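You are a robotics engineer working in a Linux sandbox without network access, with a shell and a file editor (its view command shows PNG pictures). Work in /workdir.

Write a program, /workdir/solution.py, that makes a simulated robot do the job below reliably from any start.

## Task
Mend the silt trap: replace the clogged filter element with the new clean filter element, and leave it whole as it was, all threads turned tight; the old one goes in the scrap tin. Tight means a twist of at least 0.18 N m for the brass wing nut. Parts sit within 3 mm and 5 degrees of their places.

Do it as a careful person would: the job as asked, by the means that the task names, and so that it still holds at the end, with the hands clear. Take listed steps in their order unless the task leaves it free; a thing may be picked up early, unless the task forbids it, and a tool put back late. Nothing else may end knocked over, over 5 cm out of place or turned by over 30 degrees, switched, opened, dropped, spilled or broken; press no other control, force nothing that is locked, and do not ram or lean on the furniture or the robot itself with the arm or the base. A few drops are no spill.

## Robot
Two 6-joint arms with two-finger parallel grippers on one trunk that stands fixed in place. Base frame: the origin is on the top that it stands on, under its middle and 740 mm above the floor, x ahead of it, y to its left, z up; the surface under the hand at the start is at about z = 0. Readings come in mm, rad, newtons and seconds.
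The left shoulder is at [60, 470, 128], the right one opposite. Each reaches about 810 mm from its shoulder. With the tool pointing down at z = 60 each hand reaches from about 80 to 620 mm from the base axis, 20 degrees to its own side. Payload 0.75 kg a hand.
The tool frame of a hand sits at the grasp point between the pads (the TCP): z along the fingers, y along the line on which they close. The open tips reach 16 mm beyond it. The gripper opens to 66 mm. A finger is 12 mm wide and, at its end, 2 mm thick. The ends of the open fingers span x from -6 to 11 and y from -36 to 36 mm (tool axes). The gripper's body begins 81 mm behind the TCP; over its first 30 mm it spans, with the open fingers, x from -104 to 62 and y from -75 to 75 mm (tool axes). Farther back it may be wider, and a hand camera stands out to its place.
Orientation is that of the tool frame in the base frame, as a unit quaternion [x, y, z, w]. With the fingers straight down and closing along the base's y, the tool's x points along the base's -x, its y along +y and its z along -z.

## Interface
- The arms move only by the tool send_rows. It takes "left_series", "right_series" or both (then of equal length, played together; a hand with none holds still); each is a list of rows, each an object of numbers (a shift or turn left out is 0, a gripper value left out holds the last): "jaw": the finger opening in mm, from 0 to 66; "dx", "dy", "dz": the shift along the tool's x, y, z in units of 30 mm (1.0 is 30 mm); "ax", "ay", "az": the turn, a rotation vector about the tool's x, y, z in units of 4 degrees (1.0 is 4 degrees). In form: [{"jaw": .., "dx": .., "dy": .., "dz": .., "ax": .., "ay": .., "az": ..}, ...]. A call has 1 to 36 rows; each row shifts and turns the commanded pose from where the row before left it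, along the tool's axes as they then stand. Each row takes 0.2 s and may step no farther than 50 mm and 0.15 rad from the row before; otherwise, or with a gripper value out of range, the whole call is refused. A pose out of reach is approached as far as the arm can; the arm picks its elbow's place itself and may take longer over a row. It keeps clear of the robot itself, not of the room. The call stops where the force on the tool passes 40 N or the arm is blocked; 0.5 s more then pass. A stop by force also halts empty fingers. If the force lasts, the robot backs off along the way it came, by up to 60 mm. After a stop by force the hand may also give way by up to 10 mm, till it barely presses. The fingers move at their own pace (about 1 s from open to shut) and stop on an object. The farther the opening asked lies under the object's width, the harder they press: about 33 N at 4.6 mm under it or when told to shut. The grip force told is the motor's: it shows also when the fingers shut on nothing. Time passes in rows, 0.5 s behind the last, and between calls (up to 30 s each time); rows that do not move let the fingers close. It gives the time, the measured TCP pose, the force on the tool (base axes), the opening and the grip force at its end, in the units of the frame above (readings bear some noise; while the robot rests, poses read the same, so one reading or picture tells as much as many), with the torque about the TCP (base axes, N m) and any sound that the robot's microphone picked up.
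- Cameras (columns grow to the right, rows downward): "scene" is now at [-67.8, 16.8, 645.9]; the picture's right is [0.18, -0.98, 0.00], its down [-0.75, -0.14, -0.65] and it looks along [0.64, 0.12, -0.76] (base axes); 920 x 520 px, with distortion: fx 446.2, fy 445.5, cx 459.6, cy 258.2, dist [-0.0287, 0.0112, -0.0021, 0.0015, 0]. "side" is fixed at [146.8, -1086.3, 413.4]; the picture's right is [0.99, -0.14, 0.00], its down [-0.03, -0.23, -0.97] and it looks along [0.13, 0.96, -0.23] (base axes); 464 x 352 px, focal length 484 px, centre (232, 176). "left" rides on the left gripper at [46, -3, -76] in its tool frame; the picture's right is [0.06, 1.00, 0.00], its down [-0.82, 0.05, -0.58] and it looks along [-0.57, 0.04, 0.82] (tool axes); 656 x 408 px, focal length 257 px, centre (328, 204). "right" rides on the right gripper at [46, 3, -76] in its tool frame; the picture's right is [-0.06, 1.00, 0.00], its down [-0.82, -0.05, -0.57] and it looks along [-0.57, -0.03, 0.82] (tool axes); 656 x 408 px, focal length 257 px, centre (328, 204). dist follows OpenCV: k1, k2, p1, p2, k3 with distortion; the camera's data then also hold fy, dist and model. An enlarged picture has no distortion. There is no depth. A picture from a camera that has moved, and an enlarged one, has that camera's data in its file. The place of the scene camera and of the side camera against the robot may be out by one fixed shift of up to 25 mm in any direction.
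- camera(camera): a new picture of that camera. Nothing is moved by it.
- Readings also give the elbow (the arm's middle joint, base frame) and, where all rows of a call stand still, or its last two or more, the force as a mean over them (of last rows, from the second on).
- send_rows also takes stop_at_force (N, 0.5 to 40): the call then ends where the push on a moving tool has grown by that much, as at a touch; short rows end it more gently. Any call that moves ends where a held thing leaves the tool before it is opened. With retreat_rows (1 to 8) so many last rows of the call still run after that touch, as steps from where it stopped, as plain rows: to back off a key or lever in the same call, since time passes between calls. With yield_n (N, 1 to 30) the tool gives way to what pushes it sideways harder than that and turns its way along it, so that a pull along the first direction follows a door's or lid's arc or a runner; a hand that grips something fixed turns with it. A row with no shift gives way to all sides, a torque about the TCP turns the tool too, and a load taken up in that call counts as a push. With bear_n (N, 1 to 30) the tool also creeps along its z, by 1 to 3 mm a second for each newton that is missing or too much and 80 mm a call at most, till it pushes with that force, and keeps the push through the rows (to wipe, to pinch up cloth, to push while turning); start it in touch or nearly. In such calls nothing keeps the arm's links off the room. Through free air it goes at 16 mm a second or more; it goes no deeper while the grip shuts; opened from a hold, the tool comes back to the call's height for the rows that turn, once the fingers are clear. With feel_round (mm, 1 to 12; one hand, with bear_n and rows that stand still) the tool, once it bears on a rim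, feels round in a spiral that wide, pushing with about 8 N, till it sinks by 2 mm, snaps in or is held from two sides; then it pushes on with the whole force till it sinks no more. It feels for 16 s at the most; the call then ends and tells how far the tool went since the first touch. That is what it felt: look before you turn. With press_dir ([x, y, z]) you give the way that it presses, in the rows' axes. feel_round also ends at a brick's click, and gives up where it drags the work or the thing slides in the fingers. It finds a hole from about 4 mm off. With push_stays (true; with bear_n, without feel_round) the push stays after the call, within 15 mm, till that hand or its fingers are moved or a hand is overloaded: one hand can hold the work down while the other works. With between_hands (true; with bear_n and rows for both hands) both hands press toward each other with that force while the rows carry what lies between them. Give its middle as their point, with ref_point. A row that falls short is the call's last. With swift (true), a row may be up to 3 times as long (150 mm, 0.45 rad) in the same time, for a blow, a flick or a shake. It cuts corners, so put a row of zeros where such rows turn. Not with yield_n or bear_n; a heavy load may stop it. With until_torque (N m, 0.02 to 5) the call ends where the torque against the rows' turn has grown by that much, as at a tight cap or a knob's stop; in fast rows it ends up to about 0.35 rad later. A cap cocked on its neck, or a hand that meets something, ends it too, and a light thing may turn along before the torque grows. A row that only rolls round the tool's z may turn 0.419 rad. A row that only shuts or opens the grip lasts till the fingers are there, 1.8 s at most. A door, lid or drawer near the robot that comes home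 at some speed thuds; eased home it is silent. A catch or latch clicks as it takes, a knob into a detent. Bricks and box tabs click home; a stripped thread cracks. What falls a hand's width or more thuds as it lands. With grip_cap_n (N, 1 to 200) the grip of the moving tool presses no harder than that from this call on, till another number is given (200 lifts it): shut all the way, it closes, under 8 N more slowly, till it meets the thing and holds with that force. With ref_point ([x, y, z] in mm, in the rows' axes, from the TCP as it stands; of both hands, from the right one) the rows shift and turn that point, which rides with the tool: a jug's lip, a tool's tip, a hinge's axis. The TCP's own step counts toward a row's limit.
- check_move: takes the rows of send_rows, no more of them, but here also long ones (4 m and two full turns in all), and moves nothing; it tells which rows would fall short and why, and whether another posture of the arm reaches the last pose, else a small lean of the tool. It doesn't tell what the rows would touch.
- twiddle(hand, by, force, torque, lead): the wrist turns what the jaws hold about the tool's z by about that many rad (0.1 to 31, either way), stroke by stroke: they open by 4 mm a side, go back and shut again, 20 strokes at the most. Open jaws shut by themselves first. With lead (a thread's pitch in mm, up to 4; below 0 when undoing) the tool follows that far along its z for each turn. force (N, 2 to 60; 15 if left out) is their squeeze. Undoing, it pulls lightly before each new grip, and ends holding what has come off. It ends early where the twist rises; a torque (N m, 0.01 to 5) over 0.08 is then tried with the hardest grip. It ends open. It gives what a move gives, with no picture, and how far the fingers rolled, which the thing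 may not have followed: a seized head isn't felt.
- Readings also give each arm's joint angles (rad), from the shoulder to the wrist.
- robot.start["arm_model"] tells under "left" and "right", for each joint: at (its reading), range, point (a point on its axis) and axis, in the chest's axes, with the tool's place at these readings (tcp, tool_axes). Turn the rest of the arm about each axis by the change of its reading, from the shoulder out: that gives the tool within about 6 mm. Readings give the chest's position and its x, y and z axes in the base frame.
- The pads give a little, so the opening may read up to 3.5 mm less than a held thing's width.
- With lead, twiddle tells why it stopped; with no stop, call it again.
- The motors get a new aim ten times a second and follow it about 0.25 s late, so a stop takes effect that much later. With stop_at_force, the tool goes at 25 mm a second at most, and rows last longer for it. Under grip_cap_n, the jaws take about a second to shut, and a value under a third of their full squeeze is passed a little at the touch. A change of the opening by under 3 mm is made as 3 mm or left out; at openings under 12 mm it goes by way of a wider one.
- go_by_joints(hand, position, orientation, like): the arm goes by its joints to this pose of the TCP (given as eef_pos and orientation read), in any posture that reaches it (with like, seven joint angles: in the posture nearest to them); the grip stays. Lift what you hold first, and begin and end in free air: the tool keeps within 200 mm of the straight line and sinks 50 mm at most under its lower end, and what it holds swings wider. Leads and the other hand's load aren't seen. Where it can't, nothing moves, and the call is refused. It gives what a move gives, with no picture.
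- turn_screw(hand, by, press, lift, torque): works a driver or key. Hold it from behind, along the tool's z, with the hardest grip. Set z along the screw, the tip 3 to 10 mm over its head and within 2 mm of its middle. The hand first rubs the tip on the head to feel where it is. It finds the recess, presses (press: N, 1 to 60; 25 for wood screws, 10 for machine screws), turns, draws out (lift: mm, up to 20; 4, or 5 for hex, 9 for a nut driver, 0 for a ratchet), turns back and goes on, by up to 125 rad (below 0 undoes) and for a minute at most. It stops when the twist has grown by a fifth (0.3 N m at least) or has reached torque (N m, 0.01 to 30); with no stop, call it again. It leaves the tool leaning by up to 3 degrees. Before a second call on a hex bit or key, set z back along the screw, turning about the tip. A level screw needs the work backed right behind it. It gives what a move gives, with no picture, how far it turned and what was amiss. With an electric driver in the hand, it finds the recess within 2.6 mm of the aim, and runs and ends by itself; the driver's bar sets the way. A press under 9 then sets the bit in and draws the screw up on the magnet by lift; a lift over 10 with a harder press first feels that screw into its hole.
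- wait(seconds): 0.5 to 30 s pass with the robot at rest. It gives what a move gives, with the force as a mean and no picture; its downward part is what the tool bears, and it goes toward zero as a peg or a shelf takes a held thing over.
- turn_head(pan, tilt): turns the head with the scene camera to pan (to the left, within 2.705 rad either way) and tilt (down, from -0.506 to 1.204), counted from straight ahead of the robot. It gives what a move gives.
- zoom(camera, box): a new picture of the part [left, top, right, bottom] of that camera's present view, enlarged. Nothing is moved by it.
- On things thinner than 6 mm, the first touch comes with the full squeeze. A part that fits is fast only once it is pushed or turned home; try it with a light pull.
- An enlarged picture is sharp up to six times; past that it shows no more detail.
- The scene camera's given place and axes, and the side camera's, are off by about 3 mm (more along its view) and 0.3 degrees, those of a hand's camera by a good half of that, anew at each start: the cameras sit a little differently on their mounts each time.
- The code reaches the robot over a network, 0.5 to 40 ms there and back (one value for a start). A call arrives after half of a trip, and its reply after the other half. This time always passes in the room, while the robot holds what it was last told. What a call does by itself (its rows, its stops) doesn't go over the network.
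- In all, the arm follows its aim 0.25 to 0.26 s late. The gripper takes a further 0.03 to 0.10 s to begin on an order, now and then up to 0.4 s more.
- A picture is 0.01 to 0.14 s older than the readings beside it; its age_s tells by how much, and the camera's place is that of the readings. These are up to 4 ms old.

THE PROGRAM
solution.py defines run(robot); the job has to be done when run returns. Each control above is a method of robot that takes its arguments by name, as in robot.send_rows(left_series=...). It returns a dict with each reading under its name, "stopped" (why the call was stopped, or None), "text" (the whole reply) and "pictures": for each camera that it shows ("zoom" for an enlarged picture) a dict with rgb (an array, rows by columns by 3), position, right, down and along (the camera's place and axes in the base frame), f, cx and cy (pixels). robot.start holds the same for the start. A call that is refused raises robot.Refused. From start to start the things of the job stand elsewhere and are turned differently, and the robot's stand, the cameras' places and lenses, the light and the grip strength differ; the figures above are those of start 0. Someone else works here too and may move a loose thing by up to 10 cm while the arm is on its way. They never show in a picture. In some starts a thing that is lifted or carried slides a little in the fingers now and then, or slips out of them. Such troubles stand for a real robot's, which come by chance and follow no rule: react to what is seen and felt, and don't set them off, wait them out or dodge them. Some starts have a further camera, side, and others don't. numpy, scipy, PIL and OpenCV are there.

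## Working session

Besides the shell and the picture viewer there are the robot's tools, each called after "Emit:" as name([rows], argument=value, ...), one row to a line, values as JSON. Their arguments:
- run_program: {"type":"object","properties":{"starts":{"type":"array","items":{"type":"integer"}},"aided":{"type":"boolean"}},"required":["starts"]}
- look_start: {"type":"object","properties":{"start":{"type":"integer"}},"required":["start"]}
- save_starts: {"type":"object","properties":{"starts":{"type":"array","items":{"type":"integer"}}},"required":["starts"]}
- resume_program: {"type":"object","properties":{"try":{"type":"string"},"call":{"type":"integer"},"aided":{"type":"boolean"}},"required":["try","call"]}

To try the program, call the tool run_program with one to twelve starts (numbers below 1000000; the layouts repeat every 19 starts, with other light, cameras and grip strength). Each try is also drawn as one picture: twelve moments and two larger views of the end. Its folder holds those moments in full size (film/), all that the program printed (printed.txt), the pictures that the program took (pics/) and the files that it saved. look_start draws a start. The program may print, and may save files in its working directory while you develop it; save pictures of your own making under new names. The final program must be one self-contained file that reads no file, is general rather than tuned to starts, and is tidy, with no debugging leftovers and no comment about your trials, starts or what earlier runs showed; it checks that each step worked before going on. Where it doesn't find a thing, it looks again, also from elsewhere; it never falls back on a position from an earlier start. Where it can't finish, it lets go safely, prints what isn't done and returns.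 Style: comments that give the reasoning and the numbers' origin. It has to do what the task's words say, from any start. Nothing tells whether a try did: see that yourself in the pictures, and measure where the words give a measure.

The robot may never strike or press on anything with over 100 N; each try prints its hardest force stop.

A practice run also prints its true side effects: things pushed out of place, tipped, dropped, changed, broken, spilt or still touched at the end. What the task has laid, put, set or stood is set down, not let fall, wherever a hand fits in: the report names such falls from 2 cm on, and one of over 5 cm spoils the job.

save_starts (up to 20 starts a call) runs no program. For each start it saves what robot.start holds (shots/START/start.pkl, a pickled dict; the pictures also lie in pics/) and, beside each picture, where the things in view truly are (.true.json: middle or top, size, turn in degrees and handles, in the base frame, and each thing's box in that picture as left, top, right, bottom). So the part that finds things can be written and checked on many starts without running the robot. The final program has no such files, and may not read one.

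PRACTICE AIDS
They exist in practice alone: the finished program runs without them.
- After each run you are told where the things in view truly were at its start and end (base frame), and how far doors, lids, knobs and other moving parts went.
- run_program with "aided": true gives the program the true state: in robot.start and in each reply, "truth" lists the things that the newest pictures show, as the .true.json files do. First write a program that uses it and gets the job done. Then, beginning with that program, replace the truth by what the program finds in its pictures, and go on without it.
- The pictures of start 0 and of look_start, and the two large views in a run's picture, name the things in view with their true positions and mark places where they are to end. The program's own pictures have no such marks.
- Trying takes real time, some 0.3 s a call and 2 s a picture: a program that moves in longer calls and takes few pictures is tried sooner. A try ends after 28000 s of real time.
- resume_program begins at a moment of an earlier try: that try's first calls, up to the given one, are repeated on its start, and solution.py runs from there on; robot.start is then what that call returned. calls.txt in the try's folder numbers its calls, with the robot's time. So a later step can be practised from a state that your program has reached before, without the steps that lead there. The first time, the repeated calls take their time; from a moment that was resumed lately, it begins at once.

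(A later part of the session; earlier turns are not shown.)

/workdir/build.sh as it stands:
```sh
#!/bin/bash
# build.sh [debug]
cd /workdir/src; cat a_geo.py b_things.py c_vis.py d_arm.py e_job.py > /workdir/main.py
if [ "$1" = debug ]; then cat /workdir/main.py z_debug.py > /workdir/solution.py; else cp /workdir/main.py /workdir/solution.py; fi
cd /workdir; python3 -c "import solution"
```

```bash
cd /workdir && sed -n 1,420p src/e_job.py
```

```text
# ---------------------------------------------------------------------------- the job

# The share of an outline that has to lie on edges: where a thing is expected, anywhere else, and
# to end a search early. The thing itself gives 0.5 to 0.95; clutter seldom gives over 0.4.
SEEN, FOUND, SURE = 0.45, 0.5, 0.6
LEANS = 0.05  # a thing at rest may lean about this much, caught on a rim or an edge
HOVER = 55.0  # from this far back the open fingers clear any part, and the camera sees it well
CLEAR = 25.0  # room kept on the way: the arm may sag by 16 mm in a fast move
LIFT = 30.0  # a part is lifted and lowered slowly over this height
SQUEEZE = 25.0  # N: holds the heaviest part and dents none
PINCH = DOWN @ shift(*-TIPS)  # the tool's pose with the fingertips at the origin
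GRIP_LEANS = rad([0, 18, 35])  # a leaning hand reaches farther, and nearer to tall things
# A lying part is stood up with the hand leaning 50 degrees, camera down, and so 40 degrees the
# other way afterwards: in both poses the gripper's body then stays 30 mm over the bench.
STAND_UP_LEAN = rad(50)
# The outside of the hand in the tool frame, from the robot's description: open fingers, body,
# camera and wrist.
FINGERS = np.array([(TIPS[0] + x * (5 + 0.2 * back), y * (35 + 0.5 * back), TIPS[2] - back)
                    for x, y, back in grid((-1, 1), (-1, 1), (0, 20, 40, 60))])
BODY = np.vstack([grid(np.linspace(-104, 62, 8), np.linspace(-75, 75, 7), (-81, -111)),
                  grid((46, 70), (-25, 25), (-70,)), ring(45, -200, 8)[:, :3]])
HAND = np.vstack([FINGERS, BODY])

# The nut is turned with the half-open fingers between its wings, like a dog clutch: a pinch on
# the wing tips slips at 0.3 N m. The hub is 17 mm wide and the wings span 44 mm.
CLUTCH_OPENING, CLUTCH_FREE = 27.0, 58.0
CLUTCH_HEIGHT = 138.0  # of the fingertips: 7 mm over the bowl, within the wings over all the thread
CLUTCH_PLAY = rad(47.5)  # from square to the wings until a finger meets them
THREAD = 6  # mm, and so turns at a pitch of 1 mm
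TIGHT = 0.36  # N m: twice what is asked, as the wrist's friction blurs the reading


class Job:
    def __init__(self, robot):
        self.link = Link(robot)
        self.arms = [Arm(self.link, "left"), Arm(self.link, "right")]
        things = make_things()
        self.board, self.head, self.closed, self.tin = (things[n] for n in ("board", "head", "closed", "tin"))
        self.parts = [things[n] for n in ("nut", "bowl", "disc", "old", "clean")]
        self.nut, self.bowl, self.disc, self.old, self.clean = self.parts
        self.fitter = None  # the arm that works on the trap
        self.scene_pose = camera_pose(robot.start["pictures"]["scene"])
        self.scene_error = np.eye(4)  # from where the head camera is said to be to where it is
        self.wound = (2 * THREAD + 1) * np.pi  # how far the nut has to turn, at most, to come off
        self.tight = False
        self.setbacks = 0  # since a step last worked

    # ------------------------------------------------------------ what stands where

    def standing(self, *but):
        """The things whose place is known and that are in no hand."""
        but = [*but, *(arm.load for arm in self.arms)]
        return [thing for thing in (self.head, self.tin, *self.parts) if thing.pose is not None and thing not in but]

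    def nearest(self, pose):
        """The arms, the one whose shoulder is nearer to the pose first."""
        return sorted(self.arms, key=lambda arm: apart(shift(*arm.shoulder), pose))

    def on_rod(self, pose):
        return is_upright(pose) and apart(pose, self.head.pose) < 10

    def seat(self, part):
        """The height to which a part slides down the rod."""
        return part.seat + (THREAD if part is self.nut else 0)

    def is_seated(self, part):
        return self.on_rod(part.pose) and part.pose[2, 3] < self.seat(part) + 3

    def in_tin(self, part):
        return self.ground(part.middle(part.pose)) == TIN_FLOOR

    def ground(self, points):
        """The height of what is under each point: table, board, the tin's floor or the trap's plate."""
        height = np.zeros(np.shape(points)[:-1])
        for thing, top in ((self.board, BOARD_TOP), (self.tin, TIN_FLOOR), (self.head, PLATE_TOP)):
            if thing.pose is not None:
                inside = abs(apply(inv(thing.pose), points)[..., :2]) < thing.lines[:, :2].max(0)
                height = np.where(inside.all(-1), top, height)
        return height

    def resting(self, thing, x, y, yaw, lying=False):
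        """The pose of a thing at rest on the bench, with its middle over x, y."""
        ground = self.ground((x, y, 0))
        if lying:
            return shift(x, y, ground + thing.half_width) @ turn(z=yaw) @ LYING @ shift(z=-thing.height / 2)
        return shift(x, y, ground) @ turn(z=yaw)

    def posts(self, *but):
        """All that the hand has to keep clear of, as upright posts: x, y, radius, top."""
        posts = list(ROBOT_POSTS)
        for thing in self.standing(*but):
            if thing is self.head:
                posts += [(*thing.pose[:2, 3], 35, ROD_TOP + 6)]
                posts += [(*apply(thing.pose, (0, y, 0))[:2], 25, 48) for y in (-65, 65)]
            elif thing is self.tin:
                posts += [(x, y, 3, z) for x, y, z in apply(thing.pose, rectangle(-58, 58, -58, 58, 30, 15)[:, :3])]
            else:
                x, y, z = thing.middle(thing.pose)
                half = thing.height / 2
                posts += [(x, y, thing.radius, z + half) if is_upright(thing.pose)
                          else (x, y, np.hypot(thing.radius, half), z + thing.half_width)]
        return np.array(posts, float)

    @staticmethod
    def room(points, posts):
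        """The least distance between the points and the posts."""
        beside = np.linalg.norm(points[:, None, :2] - posts[:, :2], axis=2) - posts[:, 2]
        return np.maximum(beside, points[:, None, 2] - posts[:, 3]).min()

    # ------------------------------------------------------------ looking

    def view(self, arm, points=None):
        """A view of the points from an arm's camera, or from the head's if arm is None."""
        screens = [(thing, thing.solid, thing.pose) for thing in self.standing()]
        if arm is None:
            picture = self.link.zoom("scene", self.scene_error @ self.scene_pose, points)
            self.scene_pose = camera_pose(picture)
            return View(picture, self.scene_error @ self.scene_pose, screens)
        picture, tool = arm.picture(points)
        screens.append((None, fingers(arm.read("grip_width"))[1], tool))
        if arm.load:
            screens.append((arm.load, arm.load.solid, tool @ arm.held))
        return View(picture, tool @ arm.mount, screens, tool)

    @staticmethod
    def around(thing, pose, margin):
        """Points that bound a thing and a margin round it."""
        points = apply(pose, thing.lines[:, :3])
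        return np.vstack([points + margin * way for way in np.vstack([np.eye(3)[:2], -np.eye(3)[:2]])])

    def shows_turn(self, thing, pose):
        return thing in (self.nut, self.tin) or not is_upright(pose)

    def variants(self, thing, pose, span):
        """A level pose as the thing may truly rest: turned within span either way, or leaning."""
        yaws = np.linspace(-span, span, 2 * int(span / 0.1) + 1) if self.shows_turn(thing, pose) else [0]
        leans = [(0, 0, 0)]
        if thing is self.nut and not is_upright(pose):
            leans += [(0, 0, -0.27), (0, 0, 0.27)]  # it rolls on its hub until a wing touches
        if thing is self.bowl and self.on_rod(pose):
            leans += list(ring(0.07, 0, 6)[:, :3])  # its foot can catch on the cup's rim
        middle, half = shift(*thing.middle(pose)), shift(z=thing.height / 2)
        return [middle @ turn(z=yaw) @ inv(middle) @ pose @ half @ turn(*lean) @ inv(half)
                for yaw in yaws for lean in leans]

    def sight(self, arm, thing, reach, span):
        """Measure a thing that should be within reach and span of its last pose."""
        view = self.view(arm, self.around(thing, thing.pose, reach + 4))
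        doubt = (30, 30, 4, LEANS, LEANS, 0.2 if self.shows_turn(thing, thing.pose) else 0.001)
        pose, share = fit(view, thing, self.variants(thing, thing.pose, span), reach, doubt, depth=max(8, reach / 2))
        if share < SEEN:
            raise Trouble(f"the {thing.name} is not where it was")
        thing.rest(pose)

    def sight_load(self, arm, view=None):
        """Measure the part in the hand, and tell whether it was seen.

        It can slide along the pads and swing between them.
        """
        part = arm.load
        if not arm.holds(part):
            raise Trouble(f"the {part.name} has left the hand")
        view = view or self.view(arm, self.around(part, arm.pose @ arm.held, 16))
        pads = view.tool @ shift(*TIPS)
        guesses = [pads @ turn(y=swing) @ shift(z=slide) @ inv(pads) @ view.tool @ arm.held
                   for slide, swing in grid((0, 8, 16), np.linspace(-0.2, 0.2, 5))]
        pose, share = fit(view, part, guesses, 8, (4, 0.7, 4, 0.015, 0.05, 0.02), depth=6, frame=pads)
        if share > SEEN:
            arm.held = inv(view.tool) @ pose
        return share > SEEN

    def sight_head(self, view):
        """The trap's pose as this arm sees it from here; that cancels what calibration has left."""
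        pose, share = fit(view, self.head, [self.head.pose], 5, (3, 3, 3, 0.007, 0.007, 0.02), depth=4,
                          frame=shift(*view.tool[:3, 3]))
        if share < SEEN:
            raise Trouble("the trap is not to be seen")
        return pose

    def gaze(self, pan=0.0):
        self.link.call("turn_head", pan=pan, tilt=1.05)  # tilted so, the head sees all of the bench

    def outlooks(self):
        """Take up one outlook on the bench after another, and yield whose camera has it."""
        self.park(*self.arms)
        for pan in (0.0, 0.6, -0.6):
            self.gaze(pan)
            yield None
        for arm in self.arms:  # what the trap hides from the head shows from the sides
            side = np.sign(arm.shoulder[1])
            self.travel(arm, shift(380, 260 * side, 250) @ turn(z=-side * np.pi / 2) @ DOWN, trims=0)
            yield arm

    def is_possible(self, thing, pose):
        """Whether the thing can be there: nothing else is, not even the other element."""
        middle = thing.middle(pose)
        if self.head.pose is not None and self.on_rod(pose):
            return all(np.linalg.norm(middle - other.middle(other.pose)) > 8 for other in self.standing(self.head))
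        return self.room(middle[None], self.posts()) > 0.7 * thing.half_width

    def search(self, thing, trials, near=None):
        """The pose of a thing that may be anywhere.

        trials turns likely places into what to try: guesses, their reach and their doubt.
        """
        masked = self.standing(None if thing is self.disc else self.tin)  # the disc is red like the tin
        best, best_share = None, FOUND
        for arm in self.outlooks():
            places = likely_places(self.view(arm), thing, masked, near)
            for guesses, reach, doubt in trials(itertools.islice(places, 5)):
                view = self.view(arm, self.around(thing, guesses[0], 15 + reach))
                pose, share = fit(view, thing, guesses, reach, doubt, depth=reach / 2)
                if share > best_share and self.is_possible(thing, pose):
                    best, best_share = pose, share
                if best_share > SURE:
                    return best
        if best is None:
            raise Trouble(f"the {thing.name} is not to be found")
        return best

    def find(self, thing):
        """Find a loose thing: back on the rod, near its last place or anywhere, upright or lying."""
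        def trials(places):
            if last is not None and thing is not self.tin:
                poses = [self.head.pose @ shift(z=z) for z in np.arange(thing.seat, ROD_TOP, 3)]
                poses = [variant for pose in poses for variant in self.variants(thing, pose, np.pi / 2)]
                yield poses, 4, (3, 3, 10, LEANS, LEANS, 0.2)
                places = itertools.chain([thing.middle(last)[:2]], places)
            for x, y in places:
                poses = self.variants(thing, self.resting(thing, x, y, 0), np.pi / (4 if thing is self.tin else 2))
                if thing is not self.tin:
                    # An element looks the same from both ends. Its top is taken to point as it did
                    # before, or the way it has toppled.
                    way = (-1, 0) if last is None else 100 * last[:2, 2] + (x, y) - last[:2, 3]
                    lying = self.resting(thing, x, y, np.arctan2(way[1], way[0]), lying=True)
                    poses += self.variants(thing, lying, np.pi / 2 if thing in (self.old, self.clean) else np.pi)
                yield poses, 30, (50, 50, 1, LEANS, LEANS, 0.2)

        last, thing.pose = thing.pose, None
        try:
            thing.rest(self.search(thing, trials, near=None if last is None else thing.middle(last)))
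        except Trouble:
            thing.pose = last
            raise

    def look_round(self):
        """See with the head camera that the loose things are where they were, and find any that isn't."""
        for thing in (self.tin, *self.parts):
            covered = thing in (self.disc, self.old, self.clean) and self.on_rod(thing.pose) and self.on_rod(self.bowl.pose)
            if not covered:
                view = self.view(next(self.outlooks()), self.around(thing, thing.pose, 12))
                if fit(view, thing, self.variants(thing, thing.pose, 0.1), 4, (3, 3, 3, LEANS, LEANS, 0.1))[1] < SEEN:
                    self.find(thing)

    # ------------------------------------------------------------ getting ready

    def survey(self):
        """Find the trap and calibrate both arms and the head camera on it; then find the rest."""
        def trials(places):
            for x, y in places:
                poses = [shift(x, y) @ turn(z=yaw) for yaw in np.arange(-np.pi, np.pi, 0.07)]
                yield poses, 30, (50, 50, 20, 0.006, 0.006, 0.1)

        trap = self.search(self.closed, trials)
        self.head.pose = shift(*trap[:2, 3]) @ turn(z=heading(trap))
        self.calibrate()
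        self.fitter = self.nearest(self.head.pose)[0]
        self.scene_error = shift(*(self.head.pose - trap)[:3, 3])
        for part in (self.old, self.disc, self.bowl, self.nut):
            part.pose = self.head.pose @ shift(z=part.seat)
        guesses = [self.head.pose @ turn(z=yaw) for yaw in np.arange(-0.1, 0.11, 0.02)]
        for arm in self.outlooks():
            pose, share = fit(self.view(arm), self.board, guesses, 120, (200, 200, 2, 0.005, 0.005, 0.1), depth=60)
            if share > SEEN:
                self.board.pose = pose
                break
        else:
            raise Trouble("the trap's board is not to be found")
        self.find(self.tin)
        self.find(self.clean)

    def observe(self, arm):
        """Look at the closed trap from three sides, and set the camera's mount by the fingertips.

        Returns for each view the joint angles and the camera's pose in the trap's frame.
        """
        x, y = self.head.pose[:2, 3] - arm.shoulder[:2]
        seen, tips, expected = [], [], self.head.pose
        for aside in rad([0, -45, 45, -20, 20]):
            station = shift(*expected[:2, 3], 215) @ turn(z=np.arctan2(y, x) + aside) @ shift(x=-115) @ DOWN
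            if len(seen) == 3 or not arm.reaches(station):
                continue
            self.travel(arm, station, trims=0)
            picture, tool = arm.picture()
            hand, bulk = fingers(arm.read("grip_width"))
            view = View(picture, tool @ arm.mount, [(hand, bulk, tool)])
            pose, share = fit(view, hand, [tool], 6, (5, 5, 5, 1e-5, 1e-5, 1e-5), depth=8, frame=tool)
            if share > SEEN:
                tips.append((inv(tool) @ pose)[:3, 3])
            guesses = [expected @ turn(z=yaw) for yaw in rad(np.arange(-12, 13, 2))]
            pose, share = fit(view, self.closed, guesses, 60, (50, 50, 50, 0.1, 0.1, 0.2), depth=40)
            if share > FOUND:
                seen.append((arm.inverse(tool), inv(pose) @ view.pose))
                expected = shift(*pose[:2, 3]) @ turn(z=heading(self.head.pose))
        if len(seen) < 2 or not tips:
            raise Trouble(f"the {arm.name} hand camera doesn't show the trap and the fingers")
        arm.mount = shift(*-np.median(tips, 0)) @ arm.mount
        return seen

    def calibrate(self):
        """Find the joint offsets, camera axes and trap pose with which all views of the trap agree."""
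        views = [self.observe(arm) for arm in self.arms]
        # The joints are off by more the nearer they are to the hand, a camera's axes by 0.2 degrees.
        doubt = np.r_[np.tile(rad([0.8, 0.6, 0.7, 1.5, 2, 4, 0.2, 0.2, 0.2]), 2), 25, 25, 0.1]
        noise = np.repeat([0.7, rad(0.2)], 3)  # what play and sag leave at the camera

        def unpack(values):
            return values[:18].reshape(2, 9), shift(*values[18:20]) @ self.head.pose @ turn(z=values[20])

        def residuals(values):
            errors, trap = unpack(values)
            misses = [difference(arm.forward(q + error[:6]) @ arm.mount @ turn(*error[6:]), trap @ camera) / noise
                      for arm, error, seen in zip(self.arms, errors, views) for q, camera in seen]
            return np.r_[np.ravel(misses), values / doubt]

        errors, self.head.pose = unpack(least_squares(residuals, np.zeros(21), x_scale=doubt).x)
        for arm, error in zip(self.arms, errors):
            arm.offset, arm.aim, arm.mount = error[:6], arm.aim + error[:6], arm.mount @ turn(*error[6:])

    # ------------------------------------------------------------ moving about

    def park(self, *arms):
        """Take the arms out to their own sides, clear of the work and of the head camera's view."""
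        for arm in arms:
            place = shift(290, 0.95 * arm.shoulder[1], 250) @ DOWN
            if apart(arm.pose, place) > 40 or arm.pose[2, 3] < 230:
                self.cross(arm, place, trims=0)

    def travel(self, arm, goal, trims=2):
        self.park(*(other for other in self.arms if other is not arm))
        self.cross(arm, goal, trims)

    def route(self, arm, start, goal, part, held):
        """The corners of a way up, over and down, no higher than it takes; None if there is none."""
        posts, corners, most = self.posts(part), None, 0.0
        cloud = np.vstack([HAND, apply(held, part.lines[::4, :3])]) if part else HAND
        for height in np.arange(max(start[2, 3], goal[2, 3]), 320, 15):
            up, over = arm.raised(start, height), arm.raised(goal, height)
            path = arm.line(up, over, 20)
            if path:
                points = np.vstack([apply(pose, cloud) for pose in (up, *map(arm.forward, path))])
                room = min(self.room(points, posts), points[:, 2].min() - BOARD_TOP)
                if room > most + 1:
                    corners, most = (start, up, over, goal), room
                if room > CLEAR:
                    break
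        return corners

    def cross(self, arm, goal, trims):
        corners = self.route(arm, arm.pose, goal, arm.load, arm.held)
        if corners is None:
            raise Trouble(f"the {arm.name} arm has no clear way")
        for before, corner in zip(corners, corners[1:]):
            if abs(before - corner).max() > 0.01:
                arm.go(corner, trims=0)
        arm.trim(goal, trims)

    def fits(self, arm, tool, posts, need=6.0):
        """Whether the arm can bring its hand to this pose from behind, and lift it from there."""
        poses = (tool, tool @ shift(z=-HOVER), shift(z=HOVER) @ tool)
        # The fingertips may come close to the bench, the rest no closer than 8 mm.
        low = np.vstack([apply(tool, FINGERS), apply(tool, BODY) - (0, 0, 8)]) + grid((-3, 3), (-3, 3), (0,))[:, None]
        return (all(map(arm.reaches, poses)) and (low[..., 2] > self.ground(low)).all()
                and self.room(np.vstack([apply(pose, HAND) for pose in poses]), posts) > need)

    def grip(self, arm, part, pose, lean=0.0):
        """The tool's pose in the part's frame for a grip that the arm can take; None if there is none."""
        dip = 5 * np.sin(lean)  # of a leaning fingertip's corner
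        if is_upright(pose):
            ways = (0, np.pi) if part is self.nut else np.arange(12) * np.pi / 6 - heading(pose)
            grips = [shift(z=part.hold + dip) @ turn(z=way) @ turn(y=-lean) @ PINCH for way in ways]
        else:
            # The fingertips go a little nearer the top than the middle, and 10 mm past the axis if
            # the bench lets them.
            depth = min(10, (part.half_width - dip - 1) / np.cos(lean))
            grips = [shift(z=0.57 * part.height) @ inv(LYING) @ turn(z=way) @ turn(y=-lean) @ shift(z=-depth) @ PINCH
                     for way in ((np.pi,) if lean == STAND_UP_LEAN else (0, np.pi))]
        # The hand faces ahead if it can. When a step fails again and again, it tries other sides.
        wish = (0, 0, 0.6, -0.6)[self.setbacks % 4]
        grips.sort(key=lambda grip: abs(heading(pose @ grip) - wish))
        stack = [thing for thing in self.standing() if self.on_rod(thing.pose)] if self.on_rod(pose) else []
        posts = self.posts(part, *stack)
        return next((grip for need in (15, 6) for grip in grips if self.fits(arm, pose @ grip, posts, need)), None)

    def free_place(self, arm, part, grip, lying=False, then=None):
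        """A pose near the trap to which the arm can carry the part, and for which then(pose) holds."""
        posts, start = self.posts(part), shift(z=LIFT) @ part.pose @ grip
        places = grid(np.arange(120, 480, 10), np.arange(-400, 401, 10), [0])
        # Without a further wish the part stays on the arm's own side, since the middle is the
        # only stretch where one arm can leave things for the other.
        if then is None:
            places = places[places[:, 1] * np.sign(arm.shoulder[1]) > 100]
        for place in sorted(places, key=lambda place: np.hypot(*(place[:2] - (150, self.head.pose[1, 3])))):
            if np.ptp(self.ground(place + ring(45, 0, 16)[:, :3])) > 0 or self.room(place[None], posts) < 70:
                continue
            rests = [self.resting(part, *place[:2], yaw, lying) for yaw in np.arange(12) * np.pi / 6 - heading(grip)]
            for rest in sorted(rests, key=lambda rest: abs(heading(rest @ grip))):
                if (self.fits(arm, rest @ grip, posts) and (then is None or then(rest))
                        and self.route(arm, start, shift(z=LIFT) @ rest @ grip, part, inv(grip))):
                    return rest
        raise Trouble(f"there is no free place for the {part.name}")

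    # ------------------------------------------------------------ taking and placing

    def pick(self, arm, part, grip):
        """Look, take the part and lift it clear."""
        back = shift(z=-HOVER)
        arm.jaw(OPEN)
        self.travel(arm, part.pose @ grip @ back, trims=1)
        planned = part.pose
```

```bash
cd /workdir && sed -n '421,900p' src/e_job.py; cat src/z_debug.py
```

```text
        for reach in (25, 6, 6):
            self.sight(arm, part, reach, reach / 60)
            if apart(part.pose, planned) > 12:
                raise Trouble(f"the {part.name} has been moved")
            if np.linalg.norm(difference(part.pose @ grip @ back, arm.pose)[:3]) < 4:
                break
            arm.go(part.pose @ grip @ back, trims=1)
        arm.go(part.pose @ grip, step=6)
        arm.jaw(0, grip_cap_n=SQUEEZE)
        if not arm.holds(part):
            raise Trouble(f"the grip missed the {part.name}")
        arm.load, arm.held = part, inv(arm.pose) @ part.pose
        arm.held[1, 3] = 0  # the pads have centred it
        self.lift(arm)

    def lift(self, arm):
        """Lift the part in the hand off the bench or off the rod, with a light pull at first."""
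        part, start = arm.load, arm.pose
        pose = start @ arm.held
        arm.go(shift(z=14) @ start, step=3, trims=1)
        if arm.pose[2, 3] < start[2, 3] + 5:
            arm.go(start, step=3, trims=0)
            arm.load = None
            if part is self.nut:
                self.wound = 4 * np.pi
            raise Trouble(f"the {part.name} doesn't come up")
        arm.go(shift(z=ROD_TOP + 12 - pose[2, 3] if self.on_rod(pose) else LIFT) @ start, step=6, trims=1)
        self.sight_load(arm)

    def let_go(self, arm):
        """Open the hand, draw it back and see that the part has stayed."""
        part, tool = arm.load, arm.pose
        part.rest(tool @ arm.held)
        arm.load = None
        arm.jaw(OPEN)
        arm.go(tool @ shift(z=-HOVER), step=8, trims=0)
        self.sight(arm, part, 10, 0.2)

    def set_down(self, arm, rest):
        self.travel(arm, shift(z=LIFT) @ rest @ inv(arm.held), trims=1)
        self.sight_load(arm)
        goal = rest @ inv(arm.held)
        arm.go(shift(z=10) @ goal, step=6, trims=1)
        # The soft joints make 2 mm of overtravel a push of about 1 N.
        arm.go(shift(z=-2) @ goal, step=3, trims=2)
        self.let_go(arm)

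    def carry(self, arm, part, grip, **wishes):
        rest = self.free_place(arm, part, grip, **wishes)
        self.pick(arm, part, grip)
        self.set_down(arm, rest)

    def at_hand(self, arm, part, pose):
        return is_upright(pose) and self.grip(arm, part, pose) is not None

    def fetch(self, part, taker):
        """Bring a part to stand upright where the taker can grip it, and return that grip."""
        for _ in range(4):
            if self.at_hand(taker, part, part.pose):
                return self.grip(taker, part, part.pose)
            upright = is_upright(part.pose)
            leans = GRIP_LEANS if upright else (STAND_UP_LEAN, *GRIP_LEANS)
            for lean, arm in itertools.product(leans, self.nearest(part.pose)):
                grip = self.grip(arm, part, part.pose, lean)
                if grip is None:
                    continue
                if upright or lean == STAND_UP_LEAN:
                    self.carry(arm, part, grip, then=lambda pose: self.at_hand(taker, part, pose))
                else:  # it can't be stood up from here: lay it where it can
                    self.carry(arm, part, grip, lying=True,
                               then=lambda pose: self.grip(arm, part, pose, STAND_UP_LEAN) is not None)
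                break
            else:
                break
        raise Trouble(f"the {part.name} can't be gripped where it is")

    def put_aside(self, arm):
        """Take the part in the hand to a free place."""
        part, part.pose = arm.load, arm.pose @ arm.held
        rest = self.free_place(arm, part, inv(arm.held), lying=not is_upright(part.pose))
        if self.on_rod(part.pose) and part.pose[2, 3] < ROD_TOP:
            self.lift(arm)
        self.set_down(arm, rest)

    @staticmethod
    def lower(arm):
        """Lower the hand until it no longer follows, since its load rests on something."""
        for _ in range(25):
            goal = shift(z=-10) @ arm.pose
            arm.go(goal, step=3, trims=1)
            if arm.pose[2, 3] > goal[2, 3] + 5:
                return

    def free_hands(self):
        """Set down whatever is still held, open the hands and raise them."""
        for arm in self.arms:
            for way_down in (self.put_aside, self.lower):
                if arm.load and arm.holds(arm.load):
                    with contextlib.suppress(Trouble):
                        way_down(arm)
            if arm.load:
                arm.load.rest(arm.pose @ arm.held)
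                arm.load = None
            with contextlib.suppress(Trouble):
                arm.jaw(OPEN)
                arm.go(arm.raised(arm.pose, min(arm.pose[2, 3] + 40, 250)), step=8, trims=0)

    # ------------------------------------------------------------ the steps

    def take_off(self, part):
        if part is self.nut and self.wound > 0.3:
            self.undo_nut()
        self.carry(self.fitter, part, self.fetch(part, self.fitter))

    def scrap(self, part):
        arm = self.nearest(self.tin.pose)[0]
        if arm is not self.fitter and self.on_rod(part.pose):
            self.carry(self.fitter, part, self.fetch(part, self.fitter), then=lambda pose: self.at_hand(arm, part, pose))
        self.pick(arm, part, self.fetch(part, arm))
        yaw = turn(z=-heading(inv(arm.held)))
        self.travel(arm, shift(*self.tin.pose[:2, 3], 110) @ yaw @ inv(arm.held), trims=0)
        self.gaze()  # the part hides the tin from the hand's own camera
        self.sight(None, self.tin, 30, 0.2)
        self.set_down(arm, shift(*self.tin.pose[:2, 3], TIN_FLOOR) @ yaw)

    def put_on(self, part):
        """Thread a part onto the rod and lower it to its seat."""
        arm, seat = self.fitter, self.seat(part)
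        self.pick(arm, part, self.fetch(part, arm))
        head = self.head.pose
        yaw = turn(z=-heading(inv(arm.held)) - heading(head))

        def tool_at(height):
            return head @ shift(z=height) @ yaw @ inv(arm.held)

        self.travel(arm, tool_at(ROD_TOP + 12), trims=0)
        for gate in part.gates:
            for _ in range(5):
                arm.go(tool_at(gate + 7), step=6)
                view = self.view(arm, np.vstack([self.around(part, arm.pose @ arm.held, 8), self.around(self.head, head, 6)]))
                if not self.sight_load(arm, view):
                    raise Trouble(f"the {part.name} has shifted in the hand")
                head = self.sight_head(view)
                if apart(view.tool @ arm.held, head @ shift(z=gate + 7)) > 1.5:
                    continue
                arm.trim(tool_at(gate + 7))
                below = tool_at(max(gate - 12, seat - 2))
                arm.go(below, step=2, trims=2)
                if arm.pose[2, 3] < below[2, 3] + 6:
                    break
            else:
                raise Trouble(f"the {part.name} doesn't go onto the rod")
        arm.go(tool_at(seat - 2), step=4, trims=2)
        self.let_go(arm)
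        if not self.is_seated(part):
            raise Trouble(f"the {part.name} is not down on its seat")

    def engage(self, way):
        """Centre the wrist on the nut and close the clutch, as far back as the wrist can start.

        way is 1 to undo and -1 to do up. Returns how far the wrist is then turned that way.
        """
        arm, nut = self.fitter, self.nut
        arm.trim(shift(*nut.pose[:2, 3], CLUTCH_HEIGHT + TIPS[2]) @ turn(z=heading(arm.pose)) @ DOWN, 2)
        square = way * (arm.rolled + heading(nut.pose) + np.pi / 2 - heading(arm.pose))
        start = (square + ROLL_LIMIT - 0.1) % np.pi - ROLL_LIMIT + 0.1
        arm.roll(way * start - arm.rolled)
        arm.jaw(CLUTCH_OPENING, grip_cap_n=SQUEEZE)
        if arm.read("grip_width") > CLUTCH_OPENING + 4:
            raise Trouble("the fingers have met the nut's wings")
        return start

    def disengage(self, way):
        """Open the clutch and see how the nut stands now."""
        arm, nut = self.fitter, self.nut
        nut.pose = shift(*nut.pose[:3, 3]) @ turn(z=wrap(heading(arm.pose) + way * (np.pi / 2 - CLUTCH_PLAY), np.pi))
        arm.roll(-way * 0.3)
        arm.jaw(CLUTCH_FREE)
        self.sight(arm, nut, 4, np.pi / 2)

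    def approach_nut(self):
        arm, nut = self.fitter, self.nut
        work = shift(z=CLUTCH_HEIGHT + TIPS[2]) @ DOWN
        arm.jaw(CLUTCH_FREE)
        self.travel(arm, shift(*nut.pose[:2, 3], 35) @ work)
        self.sight(arm, nut, 10, np.pi / 2)
        arm.go(shift(*nut.pose[:2, 3]) @ work, step=5)
        self.sight(arm, nut, 4, 0.2)

    def leave_nut(self):
        self.fitter.go(shift(z=40) @ self.fitter.pose, step=6, trims=0)

    def undo_nut(self):
        """Turn the nut off its thread, ending with its wings across the robot's view."""
        arm, nut, self.tight = self.fitter, self.nut, False
        self.approach_nut()
        self.wound -= wrap(heading(nut.pose) + self.wound, np.pi)
        for _ in range(20):
            if self.wound < 0.3:
                return self.leave_nut()
            before = heading(nut.pose)
            sweep = min(self.wound, 2.0 - self.engage(1) - CLUTCH_PLAY)
            stopped = arm.roll(CLUTCH_PLAY + sweep, step=0.25)
            if stopped:
                raise Trouble(f"undoing the nut stopped: {stopped}")
            self.disengage(1)
            self.wound -= sweep + wrap(heading(nut.pose) - before - sweep, np.pi)
        raise Trouble("the nut doesn't turn")

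    def tighten(self, nut):
        arm = self.fitter
        self.approach_nut()
        self.wound = (2 * THREAD + 1) * np.pi
        for _ in range(20):
            start = self.engage(-1)
            arm.roll(-0.3, rest=2)
            idle = arm.read("torque")[2]  # the wrist's own friction, felt while the clutch has play
            twist_now = 0.0
            if arm.roll(start + 0.3 - 2.0, step=0.13, until_torque=0.1):
                # The nut has met the bowl. From here the twist grows by about 0.03 N m a step.
                while twist_now < TIGHT and -arm.rolled < ROLL_LIMIT:
                    arm.roll(-0.04, rest=2)
                    twist_now = arm.read("torque")[2] - idle
            self.disengage(-1)
            if twist_now >= TIGHT:
                self.leave_nut()
                if nut.pose[2, 3] > nut.seat + 3:
                    raise Trouble("the nut is tight, but not down on the bowl")
                self.tight = True
                return
        raise Trouble("the nut doesn't come tight")

    def to_do(self):
        """The steps that are left, going by where the parts are: (text, method, part)."""
        rest = list(itertools.dropwhile(self.is_seated, (self.clean, self.disc, self.bowl, self.nut)))
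        steps = []
        if self.clean in rest and not self.at_hand(self.fitter, self.clean, self.clean.pose):
            steps += [("bring the {} within reach", lambda part: self.fetch(part, self.fitter), self.clean)]
        steps += [("take off the {}", self.take_off, part) for part in reversed(rest) if self.on_rod(part.pose)]
        if not self.in_tin(self.old):
            steps += [("put the {} in the tin", self.scrap, self.old)]
        steps += [("fit the {}", self.put_on, part) for part in rest]
        if rest or not self.tight:
            steps += [("tighten the {}", self.tighten, self.nut)]
        return [(text.format(part.name), method, part) for text, method, part in steps]

    def work(self):
        """Do step after step. After any trouble, and at the end, look at everything afresh."""
        for _ in range(40):  # eleven steps at most if nothing goes wrong
            if not self.to_do():
                self.look_round()
                if not self.to_do():
                    return self.park(*self.arms)
            text, method, part = self.to_do()[0]
            try:
                method(part)
                print(f"Done: {text}.")
                self.setbacks = 0
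            except Trouble as trouble:
                self.setbacks += 1
                if self.setbacks > 5:
                    raise
                print(f"Looking again: {trouble}.")
                self.free_hands()
                self.look_round()
        raise Trouble("too much has gone wrong")


def run(robot):
    job, surveyed = Job(robot), False
    try:
        job.survey()
        surveyed = True
        job.work()
        print("The trap is mended.")
    except Trouble as trouble:
        job.free_hands()
        left = "; ".join(text for text, _, _ in job.to_do()) if surveyed else "all of the job"
        print(f"Giving up: {trouble}. Not done: {left}.")


# ======== debugging layer (development only)
import pickle, time, traceback, os
np.set_printoptions(suppress=True, precision=2, linewidth=200)
DBG = dict(n=0, job=None, truth=None, t=0)
TN = {"clean element": "clean filter element", "clogged element": "clogged filter element", "pressure disc": "pressure disc",
      "bowl": "silt trap bowl", "wing nut": "brass wing nut", "scrap tin": "scrap tin", "trap": "silt trap head", "board": "silt trap board"}
import builtins
def print(*a):
    s = " ".join(map(str, a))
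    with open("log.txt", "a") as f: f.write(s + "\n")
    if s.startswith(("Looking", "Giving", "The trap", "END", "Traceback", "FAULT")): builtins.print("[t=%.0f]" % DBG["t"], s)
_call = Link.call
def call(self, control, **kw):
    r = _call(self, control, **kw)
    if r.get("time_s"): DBG["t"] = r["time_s"]
    if control == "zoom": DBG["truth"] = r.get("truth"); DBG["pic"] = r["pictures"]["zoom"]; DBG["cam"] = kw["camera"]
    DBG["calls"] = DBG.get("calls", 0) + 1
    extra = [l for l in r.get("text", "").split("\n") if l and not l.startswith(("left", "right", "chest", "head", "time"))] if control == "send_rows" else []
    if r.get("stopped") or extra: print("   [%d t=%.0f] STOP/TEXT" % (DBG["calls"], DBG["t"]), r.get("stopped") or extra, {s: (r[s + "_eef_pos"], r[s + "_grip_width"]) for s in ("left", "right") if s + "_series" in kw})
    return r
Link.call = call
_fit = fit
def fit(view, thing, guesses, reach, doubt, depth=0.0, frame=None):
    t0 = time.process_time()
    pose, share = _fit(view, thing, guesses, reach, doubt, depth, frame)
    DBG["n"] += 1; n = DBG["n"]
    tr = [t for t in DBG["truth"] or [] if t["name"] == TN.get(thing.name) and "centre" in t]
    mid = thing.middle(pose)
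    s = "  fit %03d [%d t=%.0f] %s %s f%d %.2f mid %s up %s yaw %.1f moved %s %.1fs" % (n, DBG.get("calls", 0), DBG["t"], DBG["cam"], thing.name, view.f, share, mid.round(1), pose[:3, 2].round(3).tolist(), np.degrees(heading(pose)), (mid - thing.middle(guesses[0])).round(1), time.process_time() - t0)
    if tr: s += " | err %s tyaw %s ttilt %s" % ((mid - tr[0]["centre"]).round(1), tr[0]["yaw"], tr[0]["tilt"])
    print(s)
    pic = dict(DBG["pic"]); rgb = pic.pop("rgb"); pic["png"] = cv2.imencode(".jpg", rgb, [1, 97, cv2.IMWRITE_JPEG_SAMPLING_FACTOR, cv2.IMWRITE_JPEG_SAMPLING_FACTOR_444])[1]
    pts = view.pixels(view.outline(thing, pose)[0])
    job = DBG["job"]
    scr = [(o.name if o else None, p) for o, s_, p in view.screens]
    pickle.dump(dict(pic=pic, cam=DBG["cam"], view=view.pose, screens=scr, widths={a.name: a.read("grip_width") for a in job.arms}, thing=thing.name, nlines=len(thing.lines), guesses=guesses, reach=reach, doubt=doubt, depth=depth, frame=frame, pose=pose, share=share, pts=pts, truth=DBG["truth"]), open("fit%03d.pkl" % n, "wb"))
    return pose, share
def traced(cls, name):
    f = getattr(cls, name)
    def g(self, *a, **k):
        d = lambda x: getattr(x, "name", None) or (("%s/%.0f" % (x[:3, 3].round(0), np.degrees(heading(x)))) if isinstance(x, np.ndarray) and x.shape == (4, 4) else x if isinstance(x, (int, float)) else "")
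        print("[%d t=%.0f] %s" % (DBG.get("calls", 0), DBG["t"], name), *map(d, a))
        return f(self, *a, **k)
    setattr(cls, name, g)
for name in ("pick", "set_down", "let_go", "put_on", "take_off", "scrap", "tighten", "undo_nut", "calibrate", "find", "cross", "free_hands", "look_round"): traced(Job, name)
_go = Arm.go
def go(self, goal, step=20.0, trims=3):
    _go(self, goal, step, trims)
    e = difference(goal, self.pose)
    print("      go %s %s trims %d miss %s %s F %s w %.1f" % (self.name[0], goal[:3, 3].round(0), trims, (-e[:3]).round(1), np.degrees(-e[3:]).round(1), self.read("ft_force"), self.read("grip_width")))
Arm.go = go
_roll = Arm.roll
def roll(self, angle, step=0.4, rest=0, **o):
    r = _roll(self, angle, step, rest, **o)
    if rest or o: print("      roll %.2f -> %.2f Tz %.2f F %s w %.1f" % (angle, self.rolled, self.read("torque")[2], self.read("ft_force"), self.read("grip_width")))
    return r
Arm.roll = roll
_cal = Job.calibrate
def cal(self):
    _cal(self)
    for arm in self.arms: print("   offsets", np.degrees(arm.offset), "mount", (arm.mount - arm.told_mount)[:3, 3], "trap", self.head.pose[:3, 3], np.degrees(heading(self.head.pose)))
Job.calibrate = cal
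_init = Job.__init__
def init(self, robot):
    _init(self, robot); DBG["job"] = self
Job.__init__ = init
_run = run
def run(robot):
    try: _run(robot)
    except Exception: print(traceback.format_exc())
    print("END t=%.0f calls %d fits %d" % (DBG["t"], DBG["calls"], DBG["n"]))
```

```bash
cd /workdir && ./build.sh && cat dev/saved.py && cat dev/x_lay.py && ls runs | tail -12 && grep -n "bowl" runs/025_start8/log.txt | tail -50
```

```text
import sys, glob, pickle, collections, numpy as np, cv2
sys.path.insert(0, '/workdir')
import main as M
np.set_printoptions(precision=2, suppress=True, linewidth=200)
things = M.make_things()
byname = {t.name: t for k, t in things.items() if k != 'closed'}
TN = {"clean element": "clean filter element", "clogged element": "clogged filter element", "pressure disc": "pressure disc",
      "bowl": "silt trap bowl", "wing nut": "brass wing nut", "scrap tin": "scrap tin", "trap": "silt trap head", "board": "silt trap board"}
def load(f):
    if not f.endswith('.pkl'): r, i = f.split(':'); f = '/workdir/runs/%s/fit%03d.pkl' % (r, int(i))
    d = pickle.load(open(f, 'rb')); d['file'] = f[14:-4].replace('/fit', ':'); return d
def view(d):
    pic = dict(d['pic']); pic['rgb'] = cv2.imdecode(pic['png'], 1)
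    scr = [(byname[n], byname[n].solid, p) if n and n != 'fingers' else (None, M.fingers(d['widths'][d['cam']])[1], p) for n, p in d['screens']]
    tool = [p for n, p in d['screens'] if n in (None, 'fingers')]
    return M.View(pic, d['view'], scr, tool[0] if tool else None)
def each(*runs, want=lambda d: True):
    for run in runs:
        for f in sorted(glob.glob(f'/workdir/runs/{run}/fit*.pkl')):
            d = load(f)
            if want(d): yield d
def truth(d):
    t = [t for t in d['truth'] or [] if t['name'] == TN.get(d['thing']) and 'centre' in t]
    return t[0] if t else None
def strength(v, thing, pose, lines):
    t = M.Thing('x', 0, 0, [lines], thing.solid)
    p, dr = v.outline(t, pose)
    scr = v.screens
    if len(p) < 5: return np.nan
    px, n = v.pixels(p), v.normals(p, dr); ok = v.shows(px)
    if ok.sum() < 5: return np.nan
    a, b = v.sample(v.lab, (px + 0.5 * n)[None]), v.sample(v.lab, (px - 0.5 * n)[None])
    g = np.linalg.norm(a - b, axis=2)[0][ok]
    return (g / (g + 3)).mean()


# ======== experiment: lay the nut and the bowl on their sides, then let the program stand them up
def run(robot):
    rng = np.random.default_rng(int(abs(robot.start["left_eef_pos"][0]) * 1000 + abs(robot.start["right_eef_pos"][1]) * 10))
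    job = Job(robot)
    try:
        job.survey(); job.undo_nut(); arm = job.fitter; side = np.sign(arm.shoulder[1])
        for part, place in ((job.nut, (130, 230 * side)), (job.nut, (130, 230 * side)), (job.bowl, (135, 200 * side))):
            try:
                grip = job.fetch(part, arm); job.pick(arm, part, grip)
                for _ in range(50):
                    yaw = rng.uniform(-3.14, 3.14)
                    tool = shift(*place, 30 if part is job.nut else 52) @ turn(z=yaw) @ turn(y=-rad(55)) @ PINCH
                    if job.fits(arm, tool, job.posts(part)): break
                job.travel(arm, tool, trims=0)
                arm.jaw(OPEN); job.link.call("wait", seconds=2)
                job.free_hands(); job.find(part)
                tr = [t for t in DBG["truth"] or [] if t["name"] == TN.get(part.name) and "centre" in t]
                print("FAULT", part.name, part.middle(part.pose).round(), part.pose[:3, 2].round(2), [(t["centre"], t["yaw"], t["tilt"]) for t in tr])
                for k in range(3):
                    try:
                        job.fetch(part, arm); break
                    except Trouble as t:
                        print("FAULT   trouble:", t); job.setbacks += 1; job.free_hands(); job.look_round()
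                job.setbacks = 0
                tr = [t for t in DBG["truth"] or [] if t["name"] == TN.get(part.name) and "centre" in t]
                print("FAULT   now", part.middle(part.pose).round(), part.pose[:3, 2].round(2), [(t["centre"], t["yaw"], t["tilt"]) for t in tr])
            except Trouble as t:
                print("FAULT   gave up:", t); job.free_hands()
    except Exception: print(traceback.format_exc())
024_start23
024_start24
024_start25
024_start26
024_start27
024_start28
024_start29
024_start30
025_start0
025_start2
025_start7
025_start8
125:[209 t=418] pick right bowl [ 3.  0. 64.]/0
130:  fit 041 [216 t=435] right bowl f422 0.72 mid [291.6 -20.9  90.2] up [0.002, 0.008, 1.0] yaw -0.1 moved [ 0.2 -0.1  0.2] 1.1s | err [ 6.6 -0.9  0.2] tyaw -90.0 ttilt 0
134:  fit 042 [225 t=452] right bowl f335 0.84 mid [292.2 -19.8 201. ] up [-0.004, 0.0, 1.0] yaw -0.2 moved [-1.8 -0.1 -2.7] 0.4s | err [ 7.2 -0.8 -0. ] tyaw -95.0 ttilt 0
142:[234 t=471] find bowl
146:  fit 043 [239 t=479] scene bowl f2465 0.19 mid [290.8 -20.   93.8] up [-0.08, 0.002, 0.997] yaw -0.2 moved [-0.7  0.9  3.8] 1.1s | err [152.8 161.   64.8] tyaw -62.0 ttilt 90
147:  fit 044 [240 t=479] scene bowl f1714 0.72 mid [ 147.6 -179.8   29.3] up [0.891, 0.453, -0.021] yaw 26.9 moved [  6.7  13.3 -11.7] 3.9s | err [9.6 1.2 0.3] tyaw -62.0 ttilt 90
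148:FAULT bowl [ 148. -180.   29.] [0.89 0.45 0.  ] [([138.0, -181.0, 29.0], -62.0, 90)]
149:[240 t=479] pick right bowl [-6.  0. 49.]/-0
153:  fit 045 [245 t=494] right bowl f408 0.68 mid [ 147.  -178.9   30.6] up [0.886, 0.464, -0.024] yaw 27.6 moved [-0.6  0.9  1.3] 1.1s | err [9.  2.1 1.6] tyaw -62.0 ttilt 90
157:  fit 046 [254 t=508] right bowl f304 0.65 mid [ 153.5 -176.4   55.2] up [0.891, 0.454, 0.013] yaw 27.0 moved [ 7.6  4.2 -4.1] 0.4s | err [14.5  4.6 -3.8] tyaw -63.0 ttilt 90
163:  fit 047 [259 t=516] right bowl f308 0.69 mid [ 120.6 -130.5   59.6] up [0.866, -0.501, -0.001] yaw -30.0 moved [ 1.1 -0.4 -0.1] 0.3s | err [14.6 -3.5 -4.4] tyaw -120.0 ttilt 89
168:  fit 048 [265 t=526] right bowl f434 0.75 mid [ 114.2 -128.6   30.2] up [0.868, -0.497, -0.014] yaw -29.8 moved [-5.5  1.1  3.2] 0.3s | err [ 9.2 -1.6  1.2] tyaw -120.0 ttilt 90
169:[265 t=526] pick right bowl [-6. -0. 49.]/180
174:  fit 049 [272 t=542] right bowl f500 0.65 mid [ 113.  -127.8   29.3] up [0.87, -0.492, 0.0] yaw -29.5 moved [-1.1  0.8 -0.9] 3.6s | err [ 8.  -0.8  0.3] tyaw -120.0 ttilt 90
178:  fit 050 [282 t=559] right bowl f341 0.47 mid [ 113.4 -126.6   59. ] up [0.868, -0.497, 0.004] yaw -29.8 moved [-1.1  0.5 -0.1] 0.5s | err [ 8.4 -0.6  1. ] tyaw -120.0 ttilt 90
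184:  fit 051 [288 t=577] right bowl f284 0.40 mid [148.9  76.2  74.1] up [0.012, 0.157, 0.987] yaw 89.6 moved [-0.  -5.5  0.8] 0.4s | err [ 5.9 -4.8  4.1] tyaw -12.0 ttilt 179
189:  fit 052 [296 t=589] right bowl f466 0.61 mid [149.5  82.7  43.1] up [0.001, -0.001, 1.0] yaw 89.5 moved [0.2 0.8 0.2] 0.1s | err [5.5 0.7 2.1] tyaw -12.0 ttilt 180
```

```bash
cd /workdir && grep -n "doesn't come up" runs/025_start0/log.txt; awk '/doesn.t come up/{print NR; exit}' runs/025_start0/log.txt | { read n; sed -n "$((n-32)),$((n+3))p" runs/025_start0/log.txt; }
```

```text
193:FAULT   trouble: the bowl doesn't come up
      go l [288.  29. 166.] trims 1 miss [ -0.8   1.7 -17.4] [ 0.3  0.2 -0.1] F [-0.7, 1.7, -3.1] w 65.6
      go l [288.  29. 111.] trims 3 miss [ 0.6 -2.1 -8.7] [-0.4 -0.3  0.2] F [2.1, -2.8, 0.1] w 65.6
      go l [288.  27. 116.] trims 1 miss [-0.4 -0.5 -6.5] [-0.4 -0.   0. ] F [0.7, -0.8, -0.2] w 57.2
      go l [288.  27. 218.] trims 1 miss [-3.6  6.4 -6.8] [-0.3 -0.1 -0. ] F [-4.3, 9.0, -6.1] w 57.2
  fit 074 [255 t=751] left bowl f302 0.77 mid [281.8  33.8 197.1] up [-0.007, 0.004, 1.0] yaw 0.0 moved [0.7 0.2 0.1] 0.5s | err [-0.2 -1.2 -0.9] tyaw -90.0 ttilt 0
[255 t=751] cross left [124. 197.  63.]/17 0
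      go l [285.  34. 256.] trims 0 miss [ -3.9   7.4 -12.3] [ 0.4  0.2 -0. ] F [-0.6, 2.0, -4.9] w 57.2
      go l [124. 197. 256.] trims 0 miss [-5.3 -0.4 -8.8] [-1.4 -0.   3.6] F [2.1, -0.7, -1.8] w 57.2
      go l [124. 197.  63.] trims 0 miss [ -4.3 -18.6  -7.7] [-2.  -2.2  2. ] F [-0.8, 1.1, 5.9] w 57.2
[260 t=764] free_hands
      go l [120. 178.  94.] trims 0 miss [ -3.7 -10.3 -11.5] [-1.2 -1.6  2.4] F [1.5, 3.7, -1.5] w 65.9
      go r [ 289. -446.  251.] trims 0 miss [0.  0.  0.1] [ 0. -0. -0.] F [0.1, 0.0, -1.3] w 65.9
[264 t=769] find bowl
[264 t=769] cross left [290. 446. 250.]/-0
      go l [116. 167. 250.] trims 0 miss [-5.6  1.9 -8.6] [-1.5 -0.   2.9] F [2.0, 3.9, -4.0] w 65.9
      go l [290. 446. 250.] trims 0 miss [ -8.1   2.7 -10.7] [-0.5 -0.4 -0.4] F [-0.2, -0.7, 0.8] w 65.9
  fit 075 [269 t=778] scene bowl f2545 0.27 mid [284.2  26.3  96.7] up [0.043, -0.04, 0.998] yaw 1.1 moved [-0.6 -1.4  6.7] 1.1s | err [ 146.2 -154.7   68.7] tyaw -67.0 ttilt 90
  fit 076 [270 t=778] scene bowl f1754 0.78 mid [141.8 180.7  29.3] up [0.923, 0.385, 0.012] yaw 22.6 moved [ 12.2   0.1 -11.7] 4.2s | err [ 3.8 -0.3  1.3] tyaw -67.0 ttilt 90
FAULT bowl [142. 181.  29.] [0.92 0.38 0.  ] [([138.0, 181.0, 28.0], -67.0, 90)]
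[270 t=778] pick left bowl [-6. -0. 49.]/180
[271 t=785] cross left [188. 200.  70.]/-157 1
      go l [188. 200. 240.] trims 0 miss [-0.5  3.  -9.6] [-1.8 -1.5 -2.7] F [-0.1, 1.0, -1.5] w 65.9
      go l [188. 200.  70.] trims 0 miss [  8.4 -10.7  -9.4] [-3.3 -0.6 -2.4] F [4.7, -3.0, 1.2] w 65.9
  fit 077 [275 t=794] left bowl f465 0.61 mid [142.  181.4  27.8] up [0.916, 0.401, 0.004] yaw 23.7 moved [ 0.1  0.7 -1.5] 3.1s | err [ 4.   0.4 -0.2] tyaw -67.0 ttilt 90
      go l [188. 202.  69.] trims 1 miss [ 4.2 -6.9 -9.9] [-2.7 -0.1 -2.3] F [4.0, -2.3, -2.8] w 65.9
  fit 078 [278 t=800] left bowl f561 0.59 mid [141.6 181.7  28.1] up [0.923, 0.385, -0.004] yaw 22.6 moved [-0.3  0.3  0.3] 0.2s | err [3.6 0.7 0.1] tyaw -67.0 ttilt 90
      go l [188. 201.  69.] trims 1 miss [  5.1  -4.6 -10.3] [-2.1 -0.2 -2.5] F [3.2, -2.8, -2.8] w 65.9
  fit 079 [281 t=803] left bowl f573 0.58 mid [141.7 181.6  27.9] up [0.923, 0.384, -0.003] yaw 22.6 moved [ 0.1 -0.1 -0.2] 0.3s | err [ 3.7  0.6 -0.1] tyaw -67.0 ttilt 90
      go l [188. 201.  69.] trims 1 miss [ 3.3 -2.8 -9.6] [-1.8 -0.  -2.4] F [-0.4, -0.5, -3.1] w 65.9
      go l [149. 185.  34.] trims 3 miss [ 2.9 -5.5 -9.8] [-2.   0.1 -2.2] F [3.1, -1.4, -2.0] w 65.9
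      go l [152. 179.  38.] trims 1 miss [ 2.2 -2.6 -9.8] [-1.6  0.1 -2.1] F [2.5, -2.6, -3.6] w 55.9
      go l [152. 179.  24.] trims 0 miss [ 3.6 -6.  -0.6] [-2.8 -0.5 -1.7] F [0.9, 0.3, 8.7] w 55.6
FAULT   trouble: the bowl doesn't come up
[291 t=819] free_hands
      go l [155. 174.  61.] trims 0 miss [ 0.3  0.8 -9.5] [-0.8  0.  -1.9] F [-2.6, 2.6, -3.9] w 65.6
      go r [ 289. -446.  252.] trims 0 miss [0.  0.  0.1] [ 0. -0. -0.] F [1.0, -0.8, -1.8] w 65.9
```

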